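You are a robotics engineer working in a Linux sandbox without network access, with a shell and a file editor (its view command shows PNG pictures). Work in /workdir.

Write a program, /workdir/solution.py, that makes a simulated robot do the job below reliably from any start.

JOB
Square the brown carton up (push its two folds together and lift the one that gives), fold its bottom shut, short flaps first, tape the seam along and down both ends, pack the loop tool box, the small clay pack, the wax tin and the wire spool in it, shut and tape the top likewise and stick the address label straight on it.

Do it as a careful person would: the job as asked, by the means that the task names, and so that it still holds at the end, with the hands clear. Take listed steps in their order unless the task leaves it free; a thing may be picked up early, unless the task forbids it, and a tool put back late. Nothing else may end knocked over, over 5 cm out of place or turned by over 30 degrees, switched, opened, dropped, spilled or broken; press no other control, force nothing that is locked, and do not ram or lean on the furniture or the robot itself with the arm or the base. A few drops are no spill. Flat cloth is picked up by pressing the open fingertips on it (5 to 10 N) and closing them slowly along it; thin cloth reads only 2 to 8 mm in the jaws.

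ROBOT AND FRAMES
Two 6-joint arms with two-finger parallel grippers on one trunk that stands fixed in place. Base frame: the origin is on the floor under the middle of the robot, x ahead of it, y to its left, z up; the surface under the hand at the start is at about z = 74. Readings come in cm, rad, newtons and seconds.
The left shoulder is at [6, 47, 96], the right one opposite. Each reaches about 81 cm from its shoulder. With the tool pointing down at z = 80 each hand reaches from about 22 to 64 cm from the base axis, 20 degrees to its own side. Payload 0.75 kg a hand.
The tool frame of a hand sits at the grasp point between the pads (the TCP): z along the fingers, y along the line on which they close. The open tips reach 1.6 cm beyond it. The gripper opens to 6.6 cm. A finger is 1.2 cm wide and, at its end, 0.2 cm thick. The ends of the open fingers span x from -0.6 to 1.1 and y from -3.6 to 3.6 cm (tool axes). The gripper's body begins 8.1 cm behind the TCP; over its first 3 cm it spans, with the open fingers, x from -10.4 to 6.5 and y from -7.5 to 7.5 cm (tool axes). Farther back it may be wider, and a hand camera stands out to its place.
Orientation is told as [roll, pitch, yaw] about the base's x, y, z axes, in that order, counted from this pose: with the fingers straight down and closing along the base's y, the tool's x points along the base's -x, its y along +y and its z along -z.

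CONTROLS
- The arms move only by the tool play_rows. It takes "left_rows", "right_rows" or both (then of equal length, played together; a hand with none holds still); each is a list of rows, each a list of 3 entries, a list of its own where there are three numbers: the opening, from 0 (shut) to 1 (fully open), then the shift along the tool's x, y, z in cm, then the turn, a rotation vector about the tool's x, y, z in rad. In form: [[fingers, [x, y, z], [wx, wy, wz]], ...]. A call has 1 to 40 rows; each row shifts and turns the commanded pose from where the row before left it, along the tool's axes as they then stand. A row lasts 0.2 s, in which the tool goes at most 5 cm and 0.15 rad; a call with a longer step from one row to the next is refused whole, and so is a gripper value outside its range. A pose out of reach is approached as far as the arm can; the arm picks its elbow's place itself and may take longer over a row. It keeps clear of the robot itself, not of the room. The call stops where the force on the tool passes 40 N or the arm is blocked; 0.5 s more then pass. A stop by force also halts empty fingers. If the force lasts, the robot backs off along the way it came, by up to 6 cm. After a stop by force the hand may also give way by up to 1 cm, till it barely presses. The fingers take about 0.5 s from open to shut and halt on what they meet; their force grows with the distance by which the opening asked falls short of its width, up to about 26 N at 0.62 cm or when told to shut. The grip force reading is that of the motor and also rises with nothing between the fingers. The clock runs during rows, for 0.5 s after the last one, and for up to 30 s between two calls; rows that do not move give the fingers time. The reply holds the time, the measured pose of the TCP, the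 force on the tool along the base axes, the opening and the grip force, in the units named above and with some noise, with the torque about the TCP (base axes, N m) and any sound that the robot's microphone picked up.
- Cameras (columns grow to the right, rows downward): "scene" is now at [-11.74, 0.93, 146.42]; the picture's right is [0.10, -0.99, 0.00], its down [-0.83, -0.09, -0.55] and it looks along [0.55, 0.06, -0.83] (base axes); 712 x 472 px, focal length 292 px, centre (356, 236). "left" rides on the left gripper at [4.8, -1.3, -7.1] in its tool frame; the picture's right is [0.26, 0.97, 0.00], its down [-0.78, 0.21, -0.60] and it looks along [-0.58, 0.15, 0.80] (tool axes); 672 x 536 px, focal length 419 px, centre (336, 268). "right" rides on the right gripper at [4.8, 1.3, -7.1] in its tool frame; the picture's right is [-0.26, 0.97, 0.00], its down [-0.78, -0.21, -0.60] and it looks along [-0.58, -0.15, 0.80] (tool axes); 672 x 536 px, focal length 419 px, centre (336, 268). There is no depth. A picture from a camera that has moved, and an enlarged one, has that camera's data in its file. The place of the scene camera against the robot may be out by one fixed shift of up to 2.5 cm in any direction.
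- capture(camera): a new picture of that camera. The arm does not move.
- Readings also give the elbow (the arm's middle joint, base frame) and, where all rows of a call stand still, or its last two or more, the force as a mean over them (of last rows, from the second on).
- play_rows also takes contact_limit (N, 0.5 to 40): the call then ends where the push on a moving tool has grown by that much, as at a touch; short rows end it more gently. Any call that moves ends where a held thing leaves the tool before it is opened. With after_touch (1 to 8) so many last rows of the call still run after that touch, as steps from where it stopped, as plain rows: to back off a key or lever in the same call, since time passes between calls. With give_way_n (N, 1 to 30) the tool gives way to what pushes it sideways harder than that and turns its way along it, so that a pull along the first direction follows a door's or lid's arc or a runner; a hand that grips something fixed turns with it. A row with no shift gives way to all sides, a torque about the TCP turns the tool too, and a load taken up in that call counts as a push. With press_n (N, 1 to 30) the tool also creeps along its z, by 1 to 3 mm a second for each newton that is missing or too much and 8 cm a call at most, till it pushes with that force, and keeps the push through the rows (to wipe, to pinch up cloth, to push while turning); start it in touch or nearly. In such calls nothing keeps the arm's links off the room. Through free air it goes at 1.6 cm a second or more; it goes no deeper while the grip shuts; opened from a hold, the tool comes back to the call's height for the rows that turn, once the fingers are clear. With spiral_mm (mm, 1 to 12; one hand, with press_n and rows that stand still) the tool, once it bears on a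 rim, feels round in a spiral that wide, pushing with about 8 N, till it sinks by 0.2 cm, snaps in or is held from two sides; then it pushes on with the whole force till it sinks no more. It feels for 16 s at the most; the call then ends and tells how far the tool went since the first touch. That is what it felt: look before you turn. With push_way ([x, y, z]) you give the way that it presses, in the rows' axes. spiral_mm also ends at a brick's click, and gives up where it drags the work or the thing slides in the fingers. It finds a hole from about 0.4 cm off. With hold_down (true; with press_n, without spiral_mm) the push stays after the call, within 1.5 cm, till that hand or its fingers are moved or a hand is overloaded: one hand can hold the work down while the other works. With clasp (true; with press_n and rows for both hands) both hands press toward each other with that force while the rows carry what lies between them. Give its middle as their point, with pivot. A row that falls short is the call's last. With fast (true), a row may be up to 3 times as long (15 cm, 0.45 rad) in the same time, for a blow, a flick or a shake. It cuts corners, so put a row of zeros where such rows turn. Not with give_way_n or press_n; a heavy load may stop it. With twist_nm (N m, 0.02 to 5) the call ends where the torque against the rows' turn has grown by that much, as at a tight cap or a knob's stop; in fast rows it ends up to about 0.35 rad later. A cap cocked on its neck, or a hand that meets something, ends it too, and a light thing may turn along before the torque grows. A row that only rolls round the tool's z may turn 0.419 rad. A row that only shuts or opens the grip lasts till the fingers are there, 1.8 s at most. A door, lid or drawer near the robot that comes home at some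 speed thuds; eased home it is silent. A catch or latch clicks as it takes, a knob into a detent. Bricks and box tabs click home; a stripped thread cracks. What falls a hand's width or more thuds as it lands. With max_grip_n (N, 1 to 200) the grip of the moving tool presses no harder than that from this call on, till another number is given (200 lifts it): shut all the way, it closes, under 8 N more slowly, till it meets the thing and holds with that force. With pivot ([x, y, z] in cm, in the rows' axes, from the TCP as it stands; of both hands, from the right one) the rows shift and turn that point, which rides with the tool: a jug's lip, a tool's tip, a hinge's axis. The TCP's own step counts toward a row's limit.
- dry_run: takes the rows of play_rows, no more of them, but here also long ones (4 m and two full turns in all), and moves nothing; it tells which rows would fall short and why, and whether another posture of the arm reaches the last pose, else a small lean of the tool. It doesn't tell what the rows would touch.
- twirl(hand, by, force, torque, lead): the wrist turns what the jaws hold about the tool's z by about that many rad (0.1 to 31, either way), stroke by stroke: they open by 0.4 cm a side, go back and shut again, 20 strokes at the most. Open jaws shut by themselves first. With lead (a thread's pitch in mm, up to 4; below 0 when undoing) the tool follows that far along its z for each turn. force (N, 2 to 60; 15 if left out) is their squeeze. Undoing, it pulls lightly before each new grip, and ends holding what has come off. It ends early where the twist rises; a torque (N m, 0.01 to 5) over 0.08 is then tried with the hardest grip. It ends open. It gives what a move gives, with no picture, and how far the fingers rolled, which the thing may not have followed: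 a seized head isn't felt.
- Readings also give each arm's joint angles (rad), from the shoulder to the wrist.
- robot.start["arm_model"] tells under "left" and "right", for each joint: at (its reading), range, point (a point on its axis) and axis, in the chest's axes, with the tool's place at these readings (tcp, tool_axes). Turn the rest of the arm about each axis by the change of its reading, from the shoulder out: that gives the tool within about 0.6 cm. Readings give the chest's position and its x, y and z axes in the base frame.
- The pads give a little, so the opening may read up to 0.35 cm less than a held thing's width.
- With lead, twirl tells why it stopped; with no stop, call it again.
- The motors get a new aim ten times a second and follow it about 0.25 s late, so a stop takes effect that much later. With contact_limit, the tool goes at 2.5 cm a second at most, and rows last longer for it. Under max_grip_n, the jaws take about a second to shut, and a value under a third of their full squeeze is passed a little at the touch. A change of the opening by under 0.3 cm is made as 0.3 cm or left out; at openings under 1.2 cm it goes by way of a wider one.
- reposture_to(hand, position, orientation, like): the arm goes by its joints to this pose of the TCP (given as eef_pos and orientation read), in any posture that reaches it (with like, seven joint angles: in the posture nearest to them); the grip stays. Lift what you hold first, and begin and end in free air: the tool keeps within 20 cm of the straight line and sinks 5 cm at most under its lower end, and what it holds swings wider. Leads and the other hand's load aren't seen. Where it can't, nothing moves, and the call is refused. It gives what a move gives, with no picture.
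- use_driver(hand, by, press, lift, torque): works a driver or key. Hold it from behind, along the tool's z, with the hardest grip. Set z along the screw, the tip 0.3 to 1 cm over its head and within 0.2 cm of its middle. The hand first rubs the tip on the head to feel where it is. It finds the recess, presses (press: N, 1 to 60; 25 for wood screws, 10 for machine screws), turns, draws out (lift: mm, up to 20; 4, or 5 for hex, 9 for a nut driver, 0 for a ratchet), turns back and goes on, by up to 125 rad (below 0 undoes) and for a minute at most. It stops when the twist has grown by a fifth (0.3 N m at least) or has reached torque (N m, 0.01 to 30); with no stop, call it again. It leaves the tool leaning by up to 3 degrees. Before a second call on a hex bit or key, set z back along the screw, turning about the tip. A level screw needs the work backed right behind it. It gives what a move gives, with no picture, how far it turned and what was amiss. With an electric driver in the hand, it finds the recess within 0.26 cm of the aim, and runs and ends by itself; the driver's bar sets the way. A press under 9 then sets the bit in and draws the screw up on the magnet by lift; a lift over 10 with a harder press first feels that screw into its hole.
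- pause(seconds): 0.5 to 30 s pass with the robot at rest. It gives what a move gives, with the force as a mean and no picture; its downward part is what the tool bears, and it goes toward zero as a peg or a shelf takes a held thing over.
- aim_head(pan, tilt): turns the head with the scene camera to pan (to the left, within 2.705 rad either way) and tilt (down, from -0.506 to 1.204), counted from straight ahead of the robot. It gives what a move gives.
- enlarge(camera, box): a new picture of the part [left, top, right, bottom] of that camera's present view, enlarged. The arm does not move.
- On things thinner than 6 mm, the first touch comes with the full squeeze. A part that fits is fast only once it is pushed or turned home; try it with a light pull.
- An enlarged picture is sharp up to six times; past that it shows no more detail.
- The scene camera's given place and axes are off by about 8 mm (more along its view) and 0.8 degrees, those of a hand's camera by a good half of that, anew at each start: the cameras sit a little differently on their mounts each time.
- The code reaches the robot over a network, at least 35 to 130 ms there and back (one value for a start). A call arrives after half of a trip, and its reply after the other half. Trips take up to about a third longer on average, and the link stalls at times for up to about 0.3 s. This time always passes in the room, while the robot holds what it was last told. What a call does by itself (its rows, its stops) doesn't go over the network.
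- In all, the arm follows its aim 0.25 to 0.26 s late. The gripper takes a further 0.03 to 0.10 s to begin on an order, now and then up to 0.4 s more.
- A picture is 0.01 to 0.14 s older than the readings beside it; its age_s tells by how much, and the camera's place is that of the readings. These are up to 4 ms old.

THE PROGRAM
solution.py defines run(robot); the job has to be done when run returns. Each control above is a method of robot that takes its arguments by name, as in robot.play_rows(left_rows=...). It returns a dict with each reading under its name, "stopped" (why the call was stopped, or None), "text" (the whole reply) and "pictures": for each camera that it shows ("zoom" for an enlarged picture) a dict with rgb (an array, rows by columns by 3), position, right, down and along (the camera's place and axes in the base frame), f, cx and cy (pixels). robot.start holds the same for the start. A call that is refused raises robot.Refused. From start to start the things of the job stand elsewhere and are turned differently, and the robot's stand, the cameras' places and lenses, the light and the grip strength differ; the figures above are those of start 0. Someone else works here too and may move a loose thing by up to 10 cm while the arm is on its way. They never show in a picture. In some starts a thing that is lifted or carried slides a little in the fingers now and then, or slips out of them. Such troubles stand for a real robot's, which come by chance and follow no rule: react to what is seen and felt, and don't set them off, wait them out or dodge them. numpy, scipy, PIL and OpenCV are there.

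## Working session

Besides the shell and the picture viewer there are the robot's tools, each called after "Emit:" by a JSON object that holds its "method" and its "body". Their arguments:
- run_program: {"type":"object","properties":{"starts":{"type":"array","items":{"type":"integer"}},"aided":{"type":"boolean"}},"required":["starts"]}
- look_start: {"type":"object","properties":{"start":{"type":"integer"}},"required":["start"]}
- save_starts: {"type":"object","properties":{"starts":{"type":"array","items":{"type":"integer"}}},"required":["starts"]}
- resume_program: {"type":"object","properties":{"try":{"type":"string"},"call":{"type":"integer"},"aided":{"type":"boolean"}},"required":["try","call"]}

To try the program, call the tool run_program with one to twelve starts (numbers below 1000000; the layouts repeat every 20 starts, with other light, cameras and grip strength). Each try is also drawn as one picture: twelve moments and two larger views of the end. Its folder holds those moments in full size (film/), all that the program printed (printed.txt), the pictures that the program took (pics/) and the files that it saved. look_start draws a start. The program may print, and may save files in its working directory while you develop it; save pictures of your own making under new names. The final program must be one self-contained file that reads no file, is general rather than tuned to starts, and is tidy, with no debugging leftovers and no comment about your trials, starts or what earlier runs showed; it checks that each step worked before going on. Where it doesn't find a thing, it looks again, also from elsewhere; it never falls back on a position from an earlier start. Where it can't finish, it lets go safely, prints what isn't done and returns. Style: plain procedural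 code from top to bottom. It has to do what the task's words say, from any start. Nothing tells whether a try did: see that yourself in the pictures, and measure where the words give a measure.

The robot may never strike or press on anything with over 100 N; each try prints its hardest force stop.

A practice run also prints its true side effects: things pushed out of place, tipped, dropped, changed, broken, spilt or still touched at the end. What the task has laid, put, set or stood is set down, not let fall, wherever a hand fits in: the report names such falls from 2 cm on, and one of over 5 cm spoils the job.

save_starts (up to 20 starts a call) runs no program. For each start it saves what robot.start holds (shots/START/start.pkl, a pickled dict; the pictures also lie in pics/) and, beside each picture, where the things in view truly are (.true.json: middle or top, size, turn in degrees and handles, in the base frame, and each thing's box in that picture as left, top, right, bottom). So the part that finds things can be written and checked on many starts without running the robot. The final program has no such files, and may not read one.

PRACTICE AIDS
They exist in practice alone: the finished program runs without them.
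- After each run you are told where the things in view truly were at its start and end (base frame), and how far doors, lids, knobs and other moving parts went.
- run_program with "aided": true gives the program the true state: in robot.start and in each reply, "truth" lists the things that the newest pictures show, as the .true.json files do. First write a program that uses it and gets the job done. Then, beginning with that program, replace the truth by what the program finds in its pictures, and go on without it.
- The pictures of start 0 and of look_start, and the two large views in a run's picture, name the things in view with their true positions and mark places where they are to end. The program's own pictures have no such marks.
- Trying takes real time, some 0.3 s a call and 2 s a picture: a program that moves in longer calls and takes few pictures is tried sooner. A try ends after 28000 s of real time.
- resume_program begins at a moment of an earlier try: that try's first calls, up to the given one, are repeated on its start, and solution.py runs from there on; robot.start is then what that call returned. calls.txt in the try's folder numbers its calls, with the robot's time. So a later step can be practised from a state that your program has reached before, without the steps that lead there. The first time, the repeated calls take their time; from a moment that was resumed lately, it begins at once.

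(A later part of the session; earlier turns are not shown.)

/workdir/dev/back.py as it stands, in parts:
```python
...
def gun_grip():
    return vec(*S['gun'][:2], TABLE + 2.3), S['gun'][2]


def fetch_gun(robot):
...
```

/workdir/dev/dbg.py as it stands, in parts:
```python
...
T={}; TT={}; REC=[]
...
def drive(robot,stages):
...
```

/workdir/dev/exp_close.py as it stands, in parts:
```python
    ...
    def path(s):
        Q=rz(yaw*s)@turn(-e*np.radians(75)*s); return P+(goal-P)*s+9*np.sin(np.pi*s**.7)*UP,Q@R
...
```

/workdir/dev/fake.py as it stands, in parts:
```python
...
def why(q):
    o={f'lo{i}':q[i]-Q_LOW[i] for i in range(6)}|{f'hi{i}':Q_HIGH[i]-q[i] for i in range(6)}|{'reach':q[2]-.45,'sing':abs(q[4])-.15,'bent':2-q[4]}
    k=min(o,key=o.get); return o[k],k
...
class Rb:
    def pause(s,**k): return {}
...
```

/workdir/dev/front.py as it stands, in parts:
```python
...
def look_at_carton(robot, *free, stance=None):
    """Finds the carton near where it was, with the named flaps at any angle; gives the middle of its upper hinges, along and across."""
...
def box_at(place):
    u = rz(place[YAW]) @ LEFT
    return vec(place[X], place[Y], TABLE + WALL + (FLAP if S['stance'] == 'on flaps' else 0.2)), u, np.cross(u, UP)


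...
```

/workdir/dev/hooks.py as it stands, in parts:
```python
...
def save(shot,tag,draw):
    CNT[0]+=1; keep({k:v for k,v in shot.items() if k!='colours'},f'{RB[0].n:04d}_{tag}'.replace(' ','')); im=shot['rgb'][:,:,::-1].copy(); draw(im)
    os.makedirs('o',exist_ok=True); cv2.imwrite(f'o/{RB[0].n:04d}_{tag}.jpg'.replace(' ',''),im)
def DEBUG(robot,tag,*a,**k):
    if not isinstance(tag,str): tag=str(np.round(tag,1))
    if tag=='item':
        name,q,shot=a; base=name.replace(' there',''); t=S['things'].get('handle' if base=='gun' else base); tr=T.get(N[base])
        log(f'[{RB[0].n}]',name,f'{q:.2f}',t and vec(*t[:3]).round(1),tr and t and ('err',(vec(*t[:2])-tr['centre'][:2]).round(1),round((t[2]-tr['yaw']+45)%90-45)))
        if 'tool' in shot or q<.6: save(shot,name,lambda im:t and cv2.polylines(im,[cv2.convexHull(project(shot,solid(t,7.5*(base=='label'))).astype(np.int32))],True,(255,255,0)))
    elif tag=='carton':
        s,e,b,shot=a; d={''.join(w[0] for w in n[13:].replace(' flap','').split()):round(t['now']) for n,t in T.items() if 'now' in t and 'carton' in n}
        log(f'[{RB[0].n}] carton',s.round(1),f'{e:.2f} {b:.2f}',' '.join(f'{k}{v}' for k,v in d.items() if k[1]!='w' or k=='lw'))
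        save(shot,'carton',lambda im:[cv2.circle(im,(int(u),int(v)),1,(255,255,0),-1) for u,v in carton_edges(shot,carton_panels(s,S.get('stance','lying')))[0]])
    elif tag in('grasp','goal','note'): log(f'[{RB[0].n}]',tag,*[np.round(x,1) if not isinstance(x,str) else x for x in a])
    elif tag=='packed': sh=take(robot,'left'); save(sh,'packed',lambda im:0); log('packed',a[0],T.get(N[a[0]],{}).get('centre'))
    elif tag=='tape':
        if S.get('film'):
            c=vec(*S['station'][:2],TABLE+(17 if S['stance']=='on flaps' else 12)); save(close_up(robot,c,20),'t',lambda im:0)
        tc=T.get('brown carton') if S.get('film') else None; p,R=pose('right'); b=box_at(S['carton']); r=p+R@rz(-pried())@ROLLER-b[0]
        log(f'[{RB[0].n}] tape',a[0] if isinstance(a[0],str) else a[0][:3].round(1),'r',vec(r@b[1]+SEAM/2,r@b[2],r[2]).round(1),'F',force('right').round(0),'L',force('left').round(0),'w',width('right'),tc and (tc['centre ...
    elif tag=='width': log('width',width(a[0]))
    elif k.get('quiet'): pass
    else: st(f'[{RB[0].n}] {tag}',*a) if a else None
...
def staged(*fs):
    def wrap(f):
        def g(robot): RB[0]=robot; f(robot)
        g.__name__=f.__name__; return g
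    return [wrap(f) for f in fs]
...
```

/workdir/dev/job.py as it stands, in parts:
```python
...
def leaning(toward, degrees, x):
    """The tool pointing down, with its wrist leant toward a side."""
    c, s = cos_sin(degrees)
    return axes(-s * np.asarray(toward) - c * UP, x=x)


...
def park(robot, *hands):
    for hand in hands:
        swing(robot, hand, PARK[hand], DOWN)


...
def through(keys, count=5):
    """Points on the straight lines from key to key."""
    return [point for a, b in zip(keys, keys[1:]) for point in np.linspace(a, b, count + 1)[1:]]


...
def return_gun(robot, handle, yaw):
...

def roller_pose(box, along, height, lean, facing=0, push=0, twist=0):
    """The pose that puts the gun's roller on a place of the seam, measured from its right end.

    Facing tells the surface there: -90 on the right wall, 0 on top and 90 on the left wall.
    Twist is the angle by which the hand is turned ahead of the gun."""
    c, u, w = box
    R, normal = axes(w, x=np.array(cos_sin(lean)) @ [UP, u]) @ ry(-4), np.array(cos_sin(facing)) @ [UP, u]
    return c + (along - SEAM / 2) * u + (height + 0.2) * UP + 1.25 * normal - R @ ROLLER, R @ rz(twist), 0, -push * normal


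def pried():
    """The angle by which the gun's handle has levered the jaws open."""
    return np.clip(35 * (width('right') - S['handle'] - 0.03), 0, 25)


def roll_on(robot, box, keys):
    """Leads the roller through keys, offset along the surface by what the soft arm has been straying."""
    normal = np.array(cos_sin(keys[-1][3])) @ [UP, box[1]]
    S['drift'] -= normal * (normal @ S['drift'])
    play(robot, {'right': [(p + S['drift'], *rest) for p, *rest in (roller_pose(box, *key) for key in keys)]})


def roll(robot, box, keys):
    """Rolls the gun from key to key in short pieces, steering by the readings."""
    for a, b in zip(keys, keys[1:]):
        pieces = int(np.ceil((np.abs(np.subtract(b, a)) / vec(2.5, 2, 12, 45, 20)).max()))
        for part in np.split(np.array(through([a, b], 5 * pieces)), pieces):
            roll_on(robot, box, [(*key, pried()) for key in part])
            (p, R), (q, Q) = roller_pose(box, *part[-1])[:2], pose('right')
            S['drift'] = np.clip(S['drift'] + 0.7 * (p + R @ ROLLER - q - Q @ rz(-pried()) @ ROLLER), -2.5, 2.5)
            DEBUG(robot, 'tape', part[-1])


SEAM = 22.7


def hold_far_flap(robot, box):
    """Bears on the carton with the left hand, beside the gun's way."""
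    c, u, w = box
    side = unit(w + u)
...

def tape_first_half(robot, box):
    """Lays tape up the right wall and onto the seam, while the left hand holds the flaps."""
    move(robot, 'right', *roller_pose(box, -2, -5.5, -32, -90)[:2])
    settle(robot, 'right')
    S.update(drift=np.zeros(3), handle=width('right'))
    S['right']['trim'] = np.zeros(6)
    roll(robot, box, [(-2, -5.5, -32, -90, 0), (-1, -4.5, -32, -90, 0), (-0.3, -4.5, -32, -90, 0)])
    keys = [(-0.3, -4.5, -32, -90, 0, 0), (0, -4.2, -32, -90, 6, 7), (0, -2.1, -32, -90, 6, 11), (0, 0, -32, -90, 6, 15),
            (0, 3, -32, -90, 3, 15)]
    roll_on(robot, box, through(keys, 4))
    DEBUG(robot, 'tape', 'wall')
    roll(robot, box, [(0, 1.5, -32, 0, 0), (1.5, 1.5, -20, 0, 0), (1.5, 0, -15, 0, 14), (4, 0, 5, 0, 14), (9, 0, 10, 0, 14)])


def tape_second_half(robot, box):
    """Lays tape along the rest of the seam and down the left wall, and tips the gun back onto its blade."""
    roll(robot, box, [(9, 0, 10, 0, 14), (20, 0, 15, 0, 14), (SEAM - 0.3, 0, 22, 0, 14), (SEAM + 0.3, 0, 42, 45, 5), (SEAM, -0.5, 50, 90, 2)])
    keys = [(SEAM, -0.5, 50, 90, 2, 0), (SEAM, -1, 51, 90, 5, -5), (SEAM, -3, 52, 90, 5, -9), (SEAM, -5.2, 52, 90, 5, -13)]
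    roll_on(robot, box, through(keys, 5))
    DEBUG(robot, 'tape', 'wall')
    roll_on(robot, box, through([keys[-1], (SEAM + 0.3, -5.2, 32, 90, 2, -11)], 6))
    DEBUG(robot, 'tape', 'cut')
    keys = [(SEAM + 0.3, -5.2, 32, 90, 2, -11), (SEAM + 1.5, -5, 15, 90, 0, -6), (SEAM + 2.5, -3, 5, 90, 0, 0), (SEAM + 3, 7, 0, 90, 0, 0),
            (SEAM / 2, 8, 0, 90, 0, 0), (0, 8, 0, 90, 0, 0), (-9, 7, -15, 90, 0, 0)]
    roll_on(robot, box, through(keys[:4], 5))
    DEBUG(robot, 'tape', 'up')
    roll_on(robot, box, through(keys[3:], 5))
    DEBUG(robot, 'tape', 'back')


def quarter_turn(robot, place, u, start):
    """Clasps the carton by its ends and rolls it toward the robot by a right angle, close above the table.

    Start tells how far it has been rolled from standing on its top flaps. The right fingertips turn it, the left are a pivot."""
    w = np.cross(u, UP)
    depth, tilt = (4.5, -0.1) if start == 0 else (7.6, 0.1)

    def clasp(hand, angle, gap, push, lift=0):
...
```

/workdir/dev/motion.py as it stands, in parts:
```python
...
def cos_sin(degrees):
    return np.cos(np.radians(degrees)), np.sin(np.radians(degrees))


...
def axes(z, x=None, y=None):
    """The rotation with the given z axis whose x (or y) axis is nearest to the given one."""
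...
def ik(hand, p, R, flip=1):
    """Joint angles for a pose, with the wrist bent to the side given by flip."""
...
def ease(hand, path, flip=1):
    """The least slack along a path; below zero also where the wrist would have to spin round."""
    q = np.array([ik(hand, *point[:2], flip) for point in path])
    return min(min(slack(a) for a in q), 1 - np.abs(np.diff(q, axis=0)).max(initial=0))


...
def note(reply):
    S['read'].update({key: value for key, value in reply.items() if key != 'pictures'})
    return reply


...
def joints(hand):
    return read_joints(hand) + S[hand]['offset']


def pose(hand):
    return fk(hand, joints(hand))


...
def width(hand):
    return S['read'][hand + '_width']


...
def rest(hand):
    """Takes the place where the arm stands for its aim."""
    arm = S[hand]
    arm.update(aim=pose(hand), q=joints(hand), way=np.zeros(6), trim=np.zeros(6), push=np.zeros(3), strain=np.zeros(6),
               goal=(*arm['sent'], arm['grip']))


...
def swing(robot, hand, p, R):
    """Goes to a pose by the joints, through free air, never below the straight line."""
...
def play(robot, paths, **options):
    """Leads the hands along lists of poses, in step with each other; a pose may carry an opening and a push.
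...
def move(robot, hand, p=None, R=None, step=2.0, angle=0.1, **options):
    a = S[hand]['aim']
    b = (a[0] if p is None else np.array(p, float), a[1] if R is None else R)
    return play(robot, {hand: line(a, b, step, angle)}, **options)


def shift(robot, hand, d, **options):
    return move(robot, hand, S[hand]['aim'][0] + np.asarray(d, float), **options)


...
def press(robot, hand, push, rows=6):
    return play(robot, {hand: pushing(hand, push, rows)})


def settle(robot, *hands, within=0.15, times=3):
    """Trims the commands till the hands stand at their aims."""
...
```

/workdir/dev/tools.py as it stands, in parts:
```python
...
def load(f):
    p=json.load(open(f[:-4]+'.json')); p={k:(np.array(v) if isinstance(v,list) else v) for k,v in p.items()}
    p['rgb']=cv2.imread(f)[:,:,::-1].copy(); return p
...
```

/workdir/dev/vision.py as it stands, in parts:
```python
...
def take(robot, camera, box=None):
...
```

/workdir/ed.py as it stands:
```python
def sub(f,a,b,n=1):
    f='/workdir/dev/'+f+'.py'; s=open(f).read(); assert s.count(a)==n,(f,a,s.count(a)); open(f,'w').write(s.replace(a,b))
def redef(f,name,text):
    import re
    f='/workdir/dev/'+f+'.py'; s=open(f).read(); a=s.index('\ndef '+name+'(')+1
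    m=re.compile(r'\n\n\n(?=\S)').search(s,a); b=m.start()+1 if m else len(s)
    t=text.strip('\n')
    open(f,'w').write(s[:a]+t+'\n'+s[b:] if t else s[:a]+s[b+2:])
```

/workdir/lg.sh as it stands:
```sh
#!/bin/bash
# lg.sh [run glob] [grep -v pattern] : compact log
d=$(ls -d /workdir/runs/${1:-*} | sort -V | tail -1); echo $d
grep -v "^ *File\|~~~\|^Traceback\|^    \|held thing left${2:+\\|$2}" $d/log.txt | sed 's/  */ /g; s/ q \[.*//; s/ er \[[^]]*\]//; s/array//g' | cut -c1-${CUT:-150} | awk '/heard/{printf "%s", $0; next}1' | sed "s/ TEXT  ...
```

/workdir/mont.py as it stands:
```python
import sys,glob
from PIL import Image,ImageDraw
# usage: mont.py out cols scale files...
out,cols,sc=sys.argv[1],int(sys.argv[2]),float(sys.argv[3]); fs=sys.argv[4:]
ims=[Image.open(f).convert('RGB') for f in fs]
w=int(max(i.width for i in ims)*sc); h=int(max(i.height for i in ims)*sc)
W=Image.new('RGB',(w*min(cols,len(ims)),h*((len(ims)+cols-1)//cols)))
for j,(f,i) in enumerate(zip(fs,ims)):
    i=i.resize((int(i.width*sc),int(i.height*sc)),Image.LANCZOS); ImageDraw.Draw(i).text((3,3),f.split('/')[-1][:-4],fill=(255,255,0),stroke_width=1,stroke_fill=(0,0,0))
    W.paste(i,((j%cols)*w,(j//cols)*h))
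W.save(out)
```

View /workdir/v/a.png

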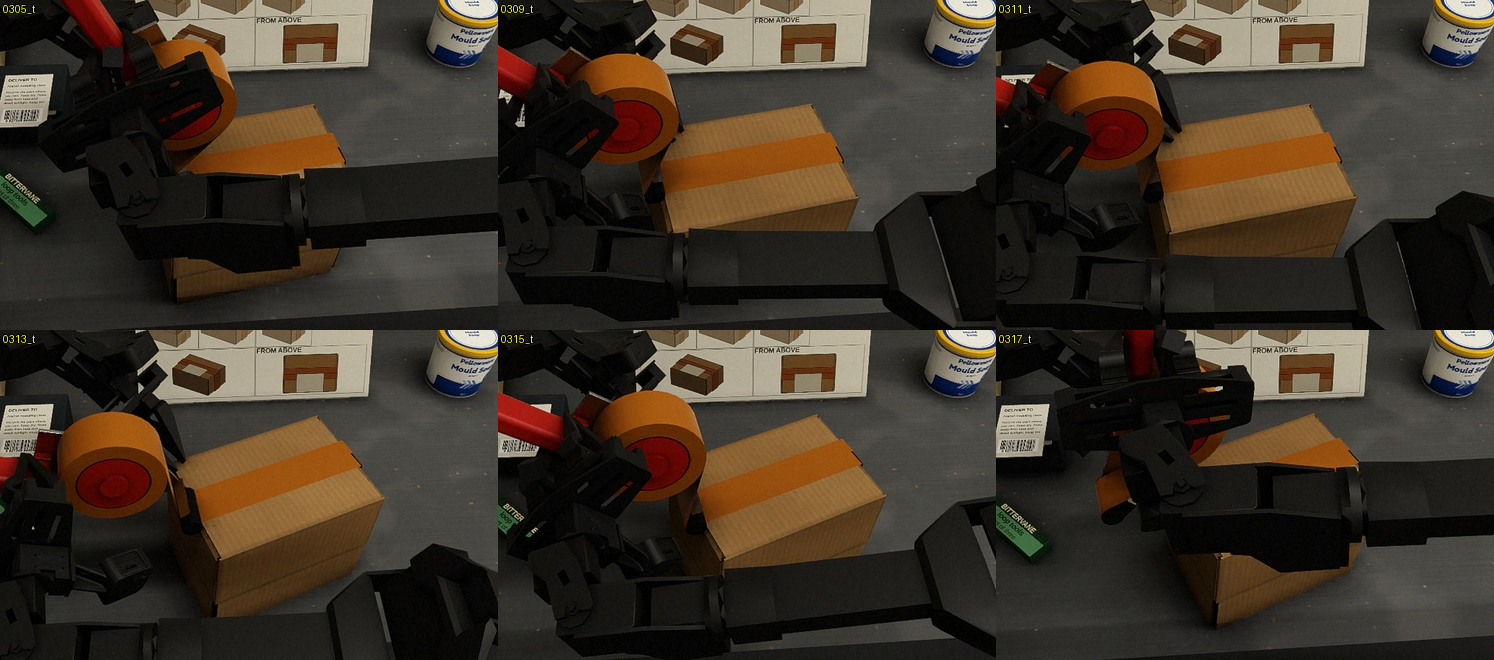

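```bash
cd /workdir
python3 - <<'E'
from ed import *
redef('job','roller_pose','''
def roller_pose(box, along, height, lean, ahead=0, down=0, twist=0):
    """The pose that puts the roller's axis at a place measured from the seam's right end, and its push ahead and down.

    Twist is the angle by which the hand is turned ahead of the gun, whose handle levers the jaws open under load."""
    c, u, w = box
    R = axes(w, x=np.array(cos_sin(lean)) @ [UP, u]) @ ry(-4)
    return c + (along - SEAM / 2) * u + (height + 0.2) * UP - R @ ROLLER, R @ rz(twist), 0, ahead * u - down * UP
''')
redef('job','pried','''
def pried():
    return np.clip(35 * (width('right') - S['handle'] - 0.03), 0, 25)


def roller_place(box, twist):
    """Where the roller is: along the seam, beside it and above it."""
    (c, u, w), (p, R) = box, pose('right')
    return np.array([u, w, UP]) @ (p + R @ rz(-twist) @ ROLLER - c) + vec(SEAM / 2, 0, -0.2)
''')
redef('job','roll_on','''
def roll_on(robot, box, keys, count=5):
    """Leads the roller from key to key, offset by what the soft arm has been straying."""
    drift = S['drift'] @ [box[1], box[2], UP]
    if play(robot, {'right': [(p + drift, *rest) for p, *rest in (roller_pose(box, *key) for key in through(keys, count))]}):
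        raise Snag
''')
redef('job','roll','''
def roll(robot, box, keys):
    """Rolls the gun over the top in short pieces, steering by the readings."""
    for a, b in zip(keys, keys[1:]):
        stops = np.linspace(a, b, 1 + int(np.ceil(max(abs(b[0] - a[0]) / 2.5, abs(b[2] - a[2]) / 12))))
        for start, (along, height, *rest) in zip(stops, stops[1:]):
            roll_on(robot, box, [(*start, pried()), (along, height, *rest, pried())])
            error = vec(along, 0, height) - roller_place(box, pried())
            S['drift'][:2] = np.clip(S['drift'] + 0.6 * error, -1.5, 1.5)[:2]
            DEBUG(robot, 'tape', vec(along, height, rest[0]))
            if error[0] > 3.5:
                raise Snag
''')
redef('job','tape_first_half','''
def tape_first_half(robot, box):
    """Lays tape up the right wall and onto the seam, while the left hand holds the flaps."""
    move(robot, 'right', *roller_pose(box, -3.2, -5.5, -32)[:2])
    settle(robot, 'right')
    S.update(drift=np.zeros(3), handle=width('right'))
    S['right']['trim'] = np.zeros(6)
    steer(robot, box, [(-3.2, -5.5, -32), (-2.25, -4.5, -32), (-1.55, -4.5, -32)])
    S['drift'][0] = 0
    roll_on(robot, box, [(-1.55, -4.5, -32, 0, 0, 0), (-1.25, -4.2, -32, 6, 0, 7), (-1.25, -2.1, -32, 6, 0, 11), (-1.25, 0, -32, 6, 0, 15),
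                         (-1.25, 3, -32, 3, 0, 15)], 4)
    DEBUG(robot, 'tape', 'wall')
    S['drift'][2] = 0
    roll_on(robot, box, [(-1.25, 3, -32, 3, 0, 15), (0, 3, -32, 0, 0, pried() / 2), (2.5, 2.8, -15, 0, 0, 0)])
    DEBUG(robot, 'tape', 'air')
    roll_on(robot, box, [(2.5, 2.8, -15, 0, 0, pried()), (2.5, 1.25, -8, 0, 14, pried())])
    DEBUG(robot, 'tape', 'down')
    roll(robot, box, [(2.5, 1.25, -8, 0, 14), (4.5, 1.25, 5, 0, 14), (9, 1.25, 10, 0, 14)])


def steer(robot, box, keys):
    """Leads the roller through the air, from key to key, taking up its straying at each."""
    for a, b in zip(keys, keys[1:]):
        roll_on(robot, box, [a, b])
        S['drift'] = np.clip(S['drift'] + 0.7 * (vec(b[0], 0, b[1]) - roller_place(box, 0)), -2.5, 2.5)
        DEBUG(robot, 'tape', vec(*b))
''')
redef('job','tape_second_half','''
def tape_second_half(robot, box):
    """Lays tape along the rest of the seam."""
    roll(robot, box, [(9, 1.25, 10, 0, 14), (20, 1.25, 15, 0, 14)])
    S['top'] = roller_place(box, 0)[2] - 1.25


def tape_last_wall(robot, box):
    """Takes the tape round the left edge and down the wall, and tips the gun back onto its blade."""
    roll(robot, box, [(20, 1.25, 15, 0, 14), (SEAM - 0.3, 1.25, 24, 0, 14)])
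    c, u, w = box
    box, wall, S['drift'][0] = (c + S['top'] * UP, u, w), SEAM + 1.25, 0
    roll_on(robot, box, [(SEAM - 0.3, 1.25 - S['top'], 24, 0, 14), (SEAM + 1.5, 1.25, 38, 0, 0)])
    steer(robot, box, [(SEAM + 1.5, 1.25, 38), (wall + 1, 0, 50), (wall + 0.9, -1.5, 58), (wall + 0.6, -2, 58)])
    roll_on(robot, box, [(wall + 0.6, -2, 58, 0), (wall, -2.2, 58, -6), (wall, -4, 58, -6), (wall, -5.7, 58, -6)])
    DEBUG(robot, 'tape', 'wall')
    roll_on(robot, box, [(wall, -5.7, 58, -6), (wall + 0.3, -5.7, 44, -3), (wall + 0.5, -5.7, 30, -2)])
    DEBUG(robot, 'tape', 'cut')
    roll_on(robot, box, [(wall + 0.5, -5.7, 30, -2), (wall + 3, -4, 22, 0), (wall + 4, 1, 10, 0), (wall + 3, 7, 0, 0)])
    DEBUG(robot, 'tape', 'up')
    roll_on(robot, box, [(wall + 3, 7, 0), (SEAM / 2, 8, 0), (0, 8, 0), (-8, 7, -15)])
    DEBUG(robot, 'tape', 'back')
''')
sub('job',"SEAM = 22.7\n","SEAM = 22.7\n\n\nclass Snag(Failure):\n    pass\n")
sub('back',"    tape_second_half(robot, box)\n","    tape_second_half(robot, box)\n    tape_last_wall(robot, box)\n")
s=open('dev/hooks.py').read()
s=s.replace("tc=T.get('brown carton') if S.get('film') else None; p,R=pose('right'); b=box_at(S['carton']); r=p+R@rz(-pried())@ROLLER-b[0]","tc=T.get('brown carton') if S.get('film') else None; r=roller_place(box_at(S['carton']),pried())")
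s=s.replace("'r',vec(r@b[1]+SEAM/2,r@b[2],r[2]).round(1)","'r',r.round(1)").replace(",'Q',joints('right')[3:].round(1))",")")
s+='''def tape_a(robot):
    fetch_gun(robot)
    box = box_at(S['carton'])
    tape_first_half(robot, box)
    press(robot, 'left', 0 * UP)
    shift(robot, 'left', 9 * UP + 5 * box[1])
    hold_far_flap(robot, box)
    tape_second_half(robot, box)
def ends(robot):
    c,u,w=look_at_carton(robot)
    for hand in HANDS:
        k=SIDE[hand]; R=leaning(k*u,25,k*u); swing(robot,hand,c+k*21*u+6*UP,R); note(robot.pause(seconds=.5)); save(take(robot,hand),'end',lambda im:0); park(robot,hand)
def tape_b(robot):
    box = box_at(S['carton'])
    tape_last_wall(robot, box)
    press(robot, 'left', 0 * UP)
    shift(robot, 'left', 8 * UP + box[2])
    park(robot, 'left')
    return_gun(robot, *gun_grip())
    park(robot, 'right')
    ends(robot)
'''
open('dev/hooks.py','w').write(s)
E
cat > solution.py <<'E'
import sys; sys.path.insert(0,'/workdir/dev')
from hooks import *
def run(robot): drive(robot,staged(shorts,longs,tape_a,tape_b))
E
echo "097_start6 shorts" > resume.txt
```

```text
(no output)
```

Emit:
{"method": "resume_program", "body": {"try": "097_start6", "call": 194, "aided": true}}

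```text
start 6: the program ran to its end; ended at 618 s after 90 calls; force stops 0; side effects: kit carton back bottom is still touched; kit gun is still touched; kit gun does not stay where it was left; picture: runs/105_start6/film.png
truly, at the start (base frame, cm): brown carton middle [43.0, -10.7, 74.2], turned -80.0 degrees; loop tool box middle [42.2, 18.3, 75.2], turned 100.0 degrees; brown carton inside top [38.9, -11.4, 81.8], turned -80.0 degrees; small clay pack middle [31.9, 14.1, 75.6], turned -54.0 degrees; wax tin middle [39.5, 36.2, 75.3], turned -137.0 degrees; wire spool middle [30.4, 30.6, 75.7], turned 36.0 degrees; address label middle [55.0, 20.1, 81.5], turned -83.0 degrees; brown carton left bottom flap middle [34.3, -8.7, 74.8], turned to 0.0 degrees (shut 90.0, open 0.0); lid middle [41.0, 47.5, 84.6], turned -90.0 degrees; brown carton front bottom flap middle [34.5, -12.2, 74.2], turned to 0.0 degrees (shut 90.0, open 0.0); brown carton left wall middle [42.4, -7.2, 74.8], turned to 2.0 degrees (shut 90.0, open 0.0); brown carton left top flap middle [50.5, -5.8, 74.8], turned to 0.0 degrees (shut 90.0, open 0.0); brown carton front top flap middle [51.5, -9.2, 74.2], turned to 0.0 degrees (shut 90.0, open 0.0); shellac tub middle [41.0, 47.5, 79.4], turned -90.0 degrees; brown carton back bottom flap middle [37.1, -27.0, 75.1], turned to 0.0 degrees (shut 90.0, open 0.0); brown carton back wall middle [45.6, -25.5, 75.1], turned to 178.0 degrees (shut 90.0, open 0.0)
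truly, at the end (base frame, cm): brown carton middle [25.2, -12.0, 86.4], turned -81.0 degrees; loop tool box middle [42.2, 18.3, 75.2], turned 100.0 degrees; brown carton inside top [32.8, -10.7, 90.6], turned -81.0 degrees; small clay pack middle [51.9, 32.7, 75.6], turned -1.0 degrees; wax tin middle [39.5, 36.2, 75.3], turned -137.0 degrees; wire spool middle [30.4, 30.6, 75.7], turned 36.0 degrees; address label middle [55.0, 20.1, 81.5], turned -83.0 degrees; brown carton left bottom flap middle [31.6, -3.6, 90.4], turned to 96.1 degrees (shut 90.0, open 0.0); red tape gun middle [28.6, 10.5, 100.8], turned -82.0 degrees; brown carton back bottom flap middle [36.7, -10.4, 91.2], turned to 90.8 degrees (shut 90.0, open 0.0); brown carton left wall middle [31.1, 0.2, 86.4], turned to 88.7 degrees (shut 90.0, open 0.0); brown carton back wall middle [40.4, -9.8, 86.4], turned to 91.3 degrees (shut 90.0, open 0.0); brown carton front bottom flap middle [29.0, -11.3, 91.2], turned to 90.6 degrees (shut 90.0, open 0.0); brown carton left top flap middle [31.1, 0.2, 78.2], turned to -0.0 degrees (shut 90.0, open 0.0); brown carton right bottom flap middle [34.1, -18.2, 90.2], turned to 100.0 degrees (shut 90.0, open 0.0); brown carton back top flap middle [40.4, -9.8, 77.8], turned to 0.3 degrees (shut 90.0, open 0.0)
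truly, parts that move: brown carton left bottom flap turns from 90 (shut) to 0 (open) degrees: 0 at the start, 0 to 97.2 on the way, 96.1 at the end; brown carton front bottom flap turns from 90 (shut) to 0 (open) degrees: 0 at the start, -11 to 90.7 on the way, 90.6 at the end; brown carton left wall turns from 90 (shut) to 0 (open) degrees: 2 at the start, 2 to 89.7 on the way, 88.7 at the end; brown carton left top flap turns from 90 (shut) to 0 (open) degrees: 0 at the start, 0 to 0 on the way, -0 at the end; brown carton front top flap turns from 90 (shut) to 0 (open) degrees: 0 at the start, 0 to 2.1 on the way, 1.4 at the end; brown carton back bottom flap turns from 90 (shut) to 0 (open) degrees: 0 at the start, -12.9 to 90.8 on the way, 90.8 at the end; brown carton back wall turns from 90 (shut) to 0 (open) degrees: 178 at the start, 90.3 to 178 on the way, 91.3 at the end; brown carton right wall turns from 90 (shut) to 0 (open) degrees: 87.8 at the start, 87.4 to 89.7 on the way, 88.7 at the end
EXC    ~~~~~^^^^^^^^^^^^^^^^^^^^^^^^^^^^^^^^^^^^^^^^^^^^^^^^^^^^^^^^^^^^^^^^^^^^^^^^^^^^^^^^^^^^^^^^^^^^^^^^^^^^^^^
  File "/workdir/dev/job.py", line 256, in steer
    roll_on(robot, box, [a, b])
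    ~~~~~~~^^^^^^^^^^^^^^^^^^^^
  File "/workdir/dev/job.py", line 201, in roll_on
    raise Snag
job.Snag
```

```bash
cd /workdir; ./lg.sh '' 'there\|width\|grasp\|err'; d=$(ls -d runs/* | sort -V | tail -1); python3 mont.py v/a.png 3 0.7 $d/o/*_end.jpg $(ls $d/o/*_carton.jpg | tail -1)
```

```text
/workdir/runs/105_start6
[197] carton [ 33.4 -9.9 14.8 -2.4 -11. -13. 97.5 100.5] 0.63 0.97 rb99
[211] bent l tip [27.9 -5.2 94.5] e [-0.3 -0.4 0.4] F [-8. 6. 2.] w 0.27
[211] bent r tip [ 39.1 -16. 94.3] e [ 0.2 -0. 0.2] F [5. 1. 1.] w 0.27
[220] carton [ 33.6 -10.4 11. -1.9 23.5 21.5 97.5 100.5] 0.63 0.98 rb99
[229] pressed l tip [ 31.1 -11. 91.7] e [-0.1 -0.2 0.1] F [ 0. -1. 7.] w 0.87
[229] pressed r tip [36.2 -9.9 92. ] e [0.2 0. 0.4] F [2. 2. 7.] w 0.87
[236] carton [ 33.6 -10.7 9.9 -0.9 58. 52. 97.5 100.5] 0.61 0.94 rb99
[241] held l tip [32.9 -4.8 91.7] e [ 0.3 -0. -0.2] F [ 4. -7. 18.] w 4.17
[242] carton [ 33.8 -10.7 10.6 -1.5 90. 90. 90. 90. ] 0.51 0.91 lb96 lw89 bb91 fb91 rb99 lt0 bt0 ft1
== done longs call 242 t 542.3
[245] gun 0.71 [ 36. -45.7 3.8] None
[256] tape [ -2.2 -4.5 -32. ] r [-2.1 0.1 -4.2] F [ 1. -1. -11.] L [ 2. -4. 16.] w 2.18 None
[257] tape [ -1.6 -4.5 -32. ] r [-1.5 0.2 -4.1] F [-4. -6. -2.] L [ 1. -3. 16.] w 2.18 None
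 [258] rip, rip[258] tape wall r [ 2.5 -0.2 6.4] F [ 1. 2. -10.] L [ 2. -4. 16.] w 2.18 None
[259] tape air r [ 2.9 -0.2 3.1] F [-2. -6. -6.] L [ 2. -5. 17.] w 2.18 None
 [260] rip[260] tape down r [2.7 0.2 2.1] F [-2. -6. 8.] L [ 2. -4. 17.] w 2.18 None
[261] tape [ 3.5 1.2 -1.5] r [3.5 0.2 2.1] F [-0. -6. 8.] L [ 1. -3. 16.] w 2.18 None
 [262] rip[262] tape [4.5 1.2 5. ] r [4.4 0.1 2.2] F [-0. -5. 8.] L [ 2. -3. 16.] w 2.18 None
 [263] rip[263] tape [6.8 1.2 7.5] r [6.6 0.1 2.1] F [-1. -7. 10.] L [ 2. -4. 16.] w 2.18 None
 [264] rip[264] tape [ 9. 1.2 10. ] r [8.9 0. 2.2] F [ 0. -6. 8.] L [ 2. -3. 17.] w 2.18 None
 [274] rip[274] tape [11.2 1.2 11. ] r [11.2 0. 2.2] F [-2. -7. 10.] L [-5. 4. 12.] w 2.18 None
 [275] rip[275] tape [13.4 1.2 12. ] r [13.1 0. 2.1] F [-1. -7. 9.] L [-5. 3. 12.] w 2.18 None
 [276] rip[276] tape [15.6 1.2 13. ] r [15.7 0. 2.2] F [-1. -7. 8.] L [-4. 3. 12.] w 2.18 None
 [277] rip[277] tape [17.8 1.2 14. ] r [17.9 -0.1 2.1] F [-0. -6. 10.] L [-4. 3. 12.] w 2.18 None
 [278] rip[278] tape [20. 1.2 15. ] r [19.9 0. 2.1] F [-0. -7. 8.] L [-2. 3. 12.] w 2.18 None
== done tape_a call 278 t 609.9
 [279] rip[279] tape [22.4 1.2 24. ] r [22.4 -0.1 1.9] F [ 1. -8. 8.] L [-2. 2. 13.] w 2.19 None
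[281] tape [25. 0. 50.] r [25.3 0.2 1.8] F [ -1. -14. -5.] L [-2. 2. 12.] w 2.18 None
[282] tape [24.8 -1.5 58. ] r [24.8 -0.1 -0.3] F [-0. -5. -3.] L [-2. 2. 13.] w 2.18 None
 [283] TEXT ['right hand out of reach, approached as far as the arm can: row 1 (row 1: joint 2 at its end (1 is at the shoulder); short by 1.3 cm and 
job.Snag
Traceback (most recent call last):
  File "/workdir/mont.py", line 5, in <module>
    ims=[Image.open(f).convert('RGB') for f in fs]
         ~~~~~~~~~~^^^
FileNotFoundError: [Errno 2] No such file or directory: 'runs/105_start6/o/*_end.jpg'
```

View /workdir/v/a.png

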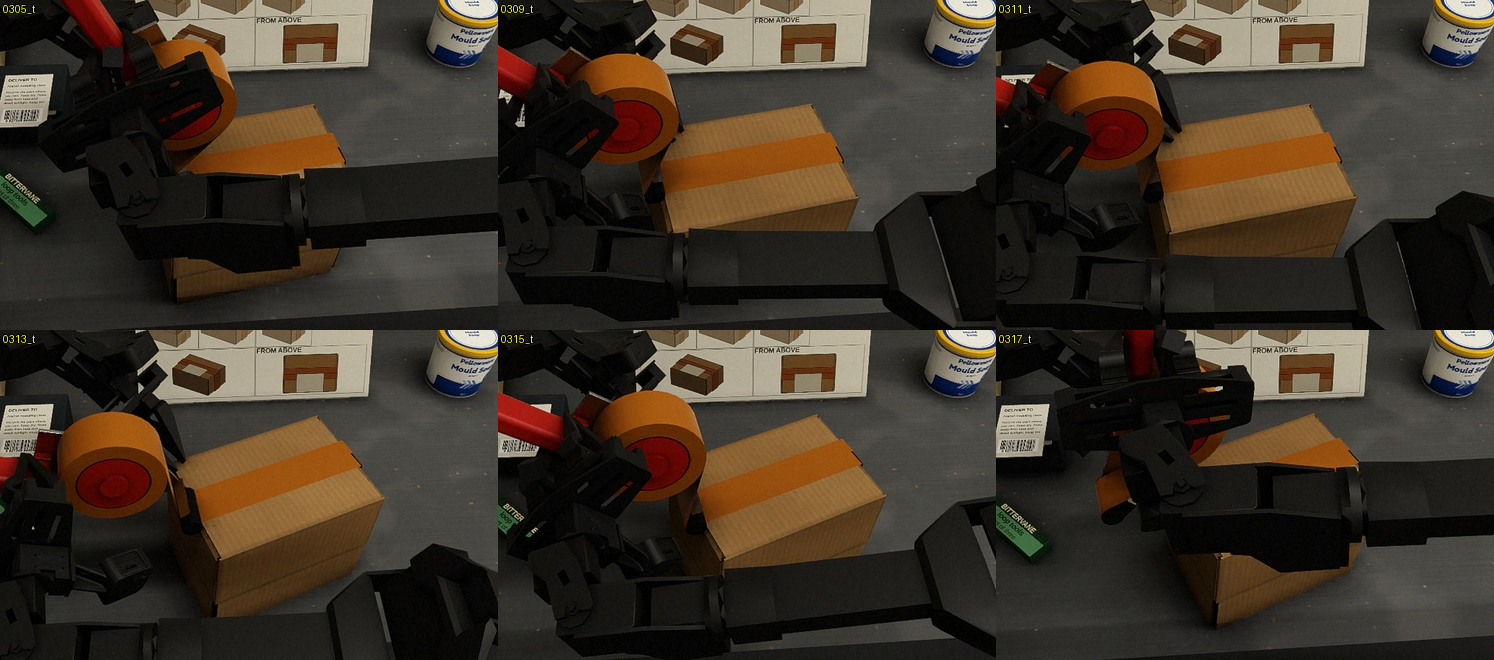

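```bash
cd /workdir && grep "283\]" runs/105_start6/log.txt | cut -c1-400; cat > /tmp/r.py <<'E'
import sys; sys.path.insert(0,'/workdir/dev')
from fake import *
for x,y,t in ((33.5,-10.4,11),(37,-10.4,11),(33.5,-12.5,11),(33.5,-14,11),(37,-12.5,11)):
  for z in (91.2,83.8):
    b=box(x,y,t,z); print((x,y,t,z),end=' ')
    for a,h,l in ((24.6,-2,50),(24,-5.7,50),(24.6,-2,58),(24,-5.7,58),(27,-4,22),(-3.2,-5.5,-32)):
        p,R=roller_pose(b,a,h,l)[:2]; q=ik('right',p,R); print('%.2f %s'%why(q),'q1=%.2f'%q[1],end=' | ')
    print()
E
python3 /tmp/r.py; python3 -c "
import pickle;s=pickle.load(open('/workdir/shots/6/start.pkl','rb'));print([ (j['range']) for j in s['arm_model']['right']['joints']] if isinstance(s['arm_model']['right'],dict) and 'joints' in s['arm_model']['right'] else s['arm_model']['right'])"
```

```text
  [283] TEXT ['right hand out of reach, approached as far as the arm can: row 1 (row 1: joint 2 at its end (1 is at the shoulder); short by 1.3 cm and 0.017 rad)']
(33.5, -10.4, 11, 91.2) 0.21 reach q1=1.01 | 0.21 hi1 q1=1.01 | -0.25 reach q1=1.27 | 0.05 hi1 q1=1.17 | 0.52 hi1 q1=0.70 | 0.13 lo3 q1=-0.20 | 
(33.5, -10.4, 11, 83.8) 0.13 hi1 q1=1.10 | 0.09 hi1 q1=1.13 | -0.08 hi1 q1=1.30 | -0.08 hi1 q1=1.31 | 0.42 hi1 q1=0.81 | 0.10 lo3 q1=0.29 | 
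(37, -10.4, 11, 91.2) 0.16 reach q1=1.03 | 0.20 hi1 q1=1.03 | -0.25 reach q1=1.27 | 0.01 reach q1=1.20 | 0.51 hi1 q1=0.72 | 0.04 lo3 q1=-0.10 | 
(37, -10.4, 11, 83.8) 0.11 hi1 q1=1.12 | 0.07 hi1 q1=1.15 | -0.25 reach q1=1.39 | -0.12 hi1 q1=1.34 | 0.40 hi1 q1=0.82 | 0.02 lo3 q1=0.30 | 
(33.5, -12.5, 11, 91.2) 0.34 hi1 q1=0.88 | 0.32 hi1 q1=0.90 | 0.21 hi1 q1=1.01 | 0.20 hi1 q1=1.02 | 0.60 hi1 q1=0.62 | -0.03 lo3 q1=-0.22 | 
(33.5, -12.5, 11, 83.8) 0.24 hi1 q1=0.99 | 0.19 hi1 q1=1.03 | 0.11 hi1 q1=1.11 | 0.06 hi1 q1=1.16 | 0.48 hi1 q1=0.74 | -0.04 lo3 q1=0.28 | 
(33.5, -14, 11, 91.2) 0.41 hi1 q1=0.81 | 0.38 hi1 q1=0.84 | 0.30 hi1 q1=0.92 | 0.27 hi1 q1=0.95 | 0.65 hi1 q1=0.57 | -0.02 hi3 q1=-0.23 | 
(33.5, -14, 11, 83.8) 0.30 hi1 q1=0.92 | 0.25 hi1 q1=0.97 | 0.18 hi1 q1=1.04 | 0.14 hi1 q1=1.09 | 0.53 hi1 q1=0.69 | -0.03 hi3 q1=0.28 | 
(37, -12.5, 11, 91.2) 0.32 hi1 q1=0.90 | 0.30 hi1 q1=0.92 | 0.19 hi1 q1=1.03 | 0.18 hi1 q1=1.04 | 0.58 hi1 q1=0.64 | -0.08 hi3 q1=-0.11 | 
(37, -12.5, 11, 83.8) 0.22 hi1 q1=1.00 | 0.18 hi1 q1=1.04 | 0.09 hi1 q1=1.13 | 0.05 hi1 q1=1.17 | 0.47 hi1 q1=0.75 | -0.08 hi3 q1=0.30 | 
{'at': [0.93881, 0.44977, 0.0, 1.1308, 0.0014, 1.57394, 0.93532], 'range': [[-3.05433, 3.05433], [-1.81514, 1.22173], [0.0, 0.0], [0.03491, 3.10669], [-3.05433, 3.05433], [-1.8326, 2.19911], [-3.05433, 3.05433]], 'point': [[6.0, -47.0, -4.8], [6.0, -47.0, 0.0], [6.0, -47.0, 0.0], [16.87, -32.15, 24.43], [28.69, -16.01, 24.23], [34.59, -7.94, 24.13], [34.5, -8.04, 13.66]], 'axis': [[0.0, 0.0, 1.0], [-0.8069, 0.5907, 0.0], [0.0, 0.0, 0.0], [-0.8069, 0.5907, 0.0], [0.5907, 0.8068, -0.0098], [-0.8069, 0.5907, 0.0014], [-0.0088, -0.0096, -0.9999]], 'slides': [False, False, False, False, False, False, False], 'tcp': [34.43, -8.13, 4.16], 'tool_axes': [[-1.0, -0.0027, 0.008], [-0.0027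, 1.0, -0.0096], [-0.008, -0.0096, -0.9999]]}
```

```bash
cd /workdir && python3 - <<'E'
from ed import *
sub('job','''    roll_on(robot, box, [(SEAM - 0.3, 1.25 - S['top'], 24, 0, 14), (SEAM + 1.5, 1.25, 38, 0, 0)])
    steer(robot, box, [(SEAM + 1.5, 1.25, 38), (wall + 1, 0, 50), (wall + 0.9, -1.5, 58), (wall + 0.6, -2, 58)])
    roll_on(robot, box, [(wall + 0.6, -2, 58, 0), (wall, -2.2, 58, -6), (wall, -4, 58, -6), (wall, -5.7, 58, -6)])
    DEBUG(robot, 'tape', 'wall')
    roll_on(robot, box, [(wall, -5.7, 58, -6), (wall + 0.3, -5.7, 44, -3), (wall + 0.5, -5.7, 30, -2)])
''','''    lean = max([44] + [lean for lean in range(45, 55) if ease('right', [roller_pose(box, wall + 0.5, -5.7, lean)]) > 0.04])
    roll_on(robot, box, [(SEAM - 0.3, 1.25 - S['top'], 24, 0, 14), (SEAM + 1.5, 1.25, 36, 0, 0)])
    steer(robot, box, [(SEAM + 1.5, 1.25, 36), (wall + 0.9, 0, 44), (wall + 0.7, -1.5, lean - 3), (wall + 0.5, -2, lean)])
    roll_on(robot, box, [(wall + 0.5, -2, lean, 0), (wall, -2.2, lean, -6), (wall, -4, lean, -6), (wall, -5.7, lean, -6)])
    DEBUG(robot, 'tape', 'wall')
    roll_on(robot, box, [(wall, -5.7, lean, -6), (wall + 0.3, -5.7, 42, -3), (wall + 0.5, -5.7, 30, -2)])
''')
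E
sed -i 's/staged(shorts,longs,tape_a,tape_b)/staged(tape_a,tape_b)/' solution.py
echo "105_start6 tape_a" > resume.txt
```

```text
(no output)
```

Emit:
{"method": "resume_program", "body": {"try": "105_start6", "call": 278, "aided": true}}

```text
start 6: the program ran to its end; ended at 679 s after 27 calls; force stops 0; side effects: none; picture: runs/106_start6/film.png
truly, at the start (base frame, cm): brown carton middle [43.0, -10.7, 74.2], turned -80.0 degrees; loop tool box middle [42.2, 18.3, 75.2], turned 100.0 degrees; brown carton inside top [38.9, -11.4, 81.8], turned -80.0 degrees; small clay pack middle [31.9, 14.1, 75.6], turned -54.0 degrees; wax tin middle [39.5, 36.2, 75.3], turned -137.0 degrees; wire spool middle [30.4, 30.6, 75.7], turned 36.0 degrees; address label middle [55.0, 20.1, 81.5], turned -83.0 degrees; brown carton left bottom flap middle [34.3, -8.7, 74.8], turned to 0.0 degrees (shut 90.0, open 0.0); lid middle [41.0, 47.5, 84.6], turned -90.0 degrees; brown carton front bottom flap middle [34.5, -12.2, 74.2], turned to 0.0 degrees (shut 90.0, open 0.0); brown carton left wall middle [42.4, -7.2, 74.8], turned to 2.0 degrees (shut 90.0, open 0.0); brown carton left top flap middle [50.5, -5.8, 74.8], turned to 0.0 degrees (shut 90.0, open 0.0); brown carton front top flap middle [51.5, -9.2, 74.2], turned to 0.0 degrees (shut 90.0, open 0.0); shellac tub middle [41.0, 47.5, 79.4], turned -90.0 degrees; brown carton back bottom flap middle [37.1, -27.0, 75.1], turned to 0.0 degrees (shut 90.0, open 0.0); brown carton back wall middle [45.6, -25.5, 75.1], turned to 178.0 degrees (shut 90.0, open 0.0)
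truly, at the end (base frame, cm): brown carton middle [25.2, -12.0, 86.4], turned -81.0 degrees; loop tool box middle [42.2, 18.3, 75.2], turned 100.0 degrees; brown carton inside top [32.8, -10.7, 90.6], turned -81.0 degrees; small clay pack middle [51.9, 32.7, 75.6], turned -1.0 degrees; wax tin middle [39.5, 36.2, 75.3], turned -137.0 degrees; wire spool middle [30.4, 30.6, 75.7], turned 36.0 degrees; address label middle [55.0, 20.1, 81.5], turned -83.0 degrees; lid middle [41.0, 47.5, 84.6], turned -90.0 degrees; lid middle [41.0, -67.0, 84.6], turned -90.0 degrees; shellac tub middle [41.0, 47.5, 79.4], turned -90.0 degrees; clay slip tub middle [41.0, -67.0, 79.4], turned -90.0 degrees; brown carton right wall middle [34.6, -21.9, 86.4], turned to 88.7 degrees (shut 90.0, open 0.0); red tape gun middle [44.8, -43.0, 76.9], turned 4.0 degrees; brown carton right bottom flap middle [34.1, -18.2, 90.2], turned to 100.0 degrees (shut 90.0, open 0.0)
truly, parts that move: brown carton left bottom flap turns from 90 (shut) to 0 (open) degrees: 0 at the start, 0 to 97.2 on the way, 95.9 at the end; brown carton front bottom flap turns from 90 (shut) to 0 (open) degrees: 0 at the start, -11 to 90.7 on the way, 90.5 at the end; brown carton left wall turns from 90 (shut) to 0 (open) degrees: 2 at the start, 2 to 89.7 on the way, 88.7 at the end; brown carton left top flap turns from 90 (shut) to 0 (open) degrees: 0 at the start, 0 to 0 on the way, -0 at the end; brown carton front top flap turns from 90 (shut) to 0 (open) degrees: 0 at the start, 0 to 2.1 on the way, 1 at the end; brown carton back bottom flap turns from 90 (shut) to 0 (open) degrees: 0 at the start, -12.9 to 90.8 on the way, 90.7 at the end; brown carton back wall turns from 90 (shut) to 0 (open) degrees: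 178 at the start, 90.3 to 178 on the way, 91.3 at the end; brown carton right bottom flap turns from 90 (shut) to 0 (open) degrees: 99.1 at the start, 98.8 to 100.1 on the way, 100 at the end
```

```bash
cd /workdir; ./lg.sh '' 'there\|width\|grasp\|err'; d=$(ls -d runs/* | sort -V | tail -1); rm v/a.png; python3 mont.py v/a.png 3 0.7 $d/o/*_end.jpg $(ls $d/o/*_carton.jpg | tail -1)
```

```text
/workdir/runs/106_start6
 [279] rip[279] tape [22.4 1.2 24. ] r [22.4 -0.1 2. ] F [ 0. -8. 7.] L [-2. 2. 13.] w 2.19 None
[281] tape [24.8 0. 44. ] r [25.2 0.1 1.7] F [ -0. -14. -5.] L [-2. 2. 13.] w 2.18 None
[282] tape [24.6 -1.5 51. ] r [24.8 0.1 -0.1] F [ -1. -10. -5.] L [-3. 2. 14.] w 2.18 None
[283] tape [24.4 -2. 54. ] r [24.7 -0.1 -1.1] F [ -0. -11. -4.] L [-2. 1. 13.] w 2.18 None
[284] tape wall r [21.8 0.2 -4.3] F [-1. 9. -3.] L [-2. 0. 14.] w 2.35 None
[285] tape cut r [23.1 -0.1 -4.1] F [ 0. 15. -2.] L [-1. -0. 13.] w 2.35 None
[286] tape up r [26.7 -0.3 7. ] F [ 1. 10. -3.] L [-1. 0. 14.] w 2.18 None
 [287] snap[287] tape back r [-8.1 -0.1 6.9] F [ 5. 3. -3.] L [-1. 0. 13.] w 2.18 None
[297] carton [ 33.6 -10.6 9.9 -1.5 90. 90. 90. 90. ] 0.57 0.99 rb100
== done tape_b call 305 t 678.5
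```

View /workdir/v/a.png

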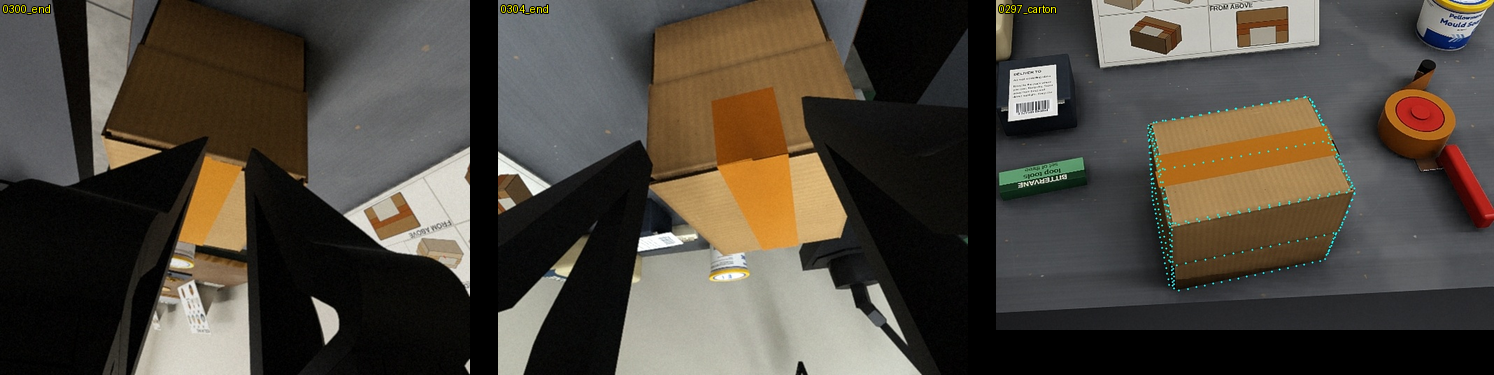

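```bash
cd /workdir && python3 - <<'E'
from ed import *
sub('job','''    roll_on(robot, box, [(wall + 0.5, -2, lean, 0), (wall, -2.2, lean, -6), (wall, -4, lean, -6), (wall, -5.7, lean, -6)])
    DEBUG(robot, 'tape', 'wall')
    roll_on(robot, box, [(wall, -5.7, lean, -6), (wall + 0.3, -5.7, 42, -3), (wall + 0.5, -5.7, 30, -2)])
    DEBUG(robot, 'tape', 'cut')
    roll_on(robot, box, [(wall + 0.5, -5.7, 30, -2), (wall + 3, -4, 22, 0), (wall + 4, 1, 10, 0), (wall + 3, 7, 0, 0)])
''','''    press(robot, 'left', -HOLD * UP, 3)
    roll_on(robot, box, [(wall + 0.5, -2, lean, 0, 0, 0), (wall, -2.4, lean, -5, 0, -5), (wall, -4, lean, -5, 0, -9), (wall, -5.7, lean, -5, 0, -13)], 4)
    DEBUG(robot, 'tape', 'wall')
    roll_on(robot, box, [(wall, -5.7, lean, -5, 0, -13), (wall + 0.3, -5.7, 32, -2, 0, -11)], 6)
    DEBUG(robot, 'tape', 'cut')
    roll_on(robot, box, [(wall + 0.3, -5.7, 32, -2, 0, -11), (wall + 3, -4, 22, 0, 0, 0), (wall + 4, 1, 10, 0, 0, 0), (wall + 3, 7, 0, 0, 0, 0)])
''')
sub('hooks',"r=roller_place(box_at(S['carton']),pried())","r=roller_place(box_at(S['carton']),0); r=roller_place(box_at(S['carton']),pried()*(-1 if r[0]>15 and r[2]<0 else 1))")
E
```

```text
(no output)
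```

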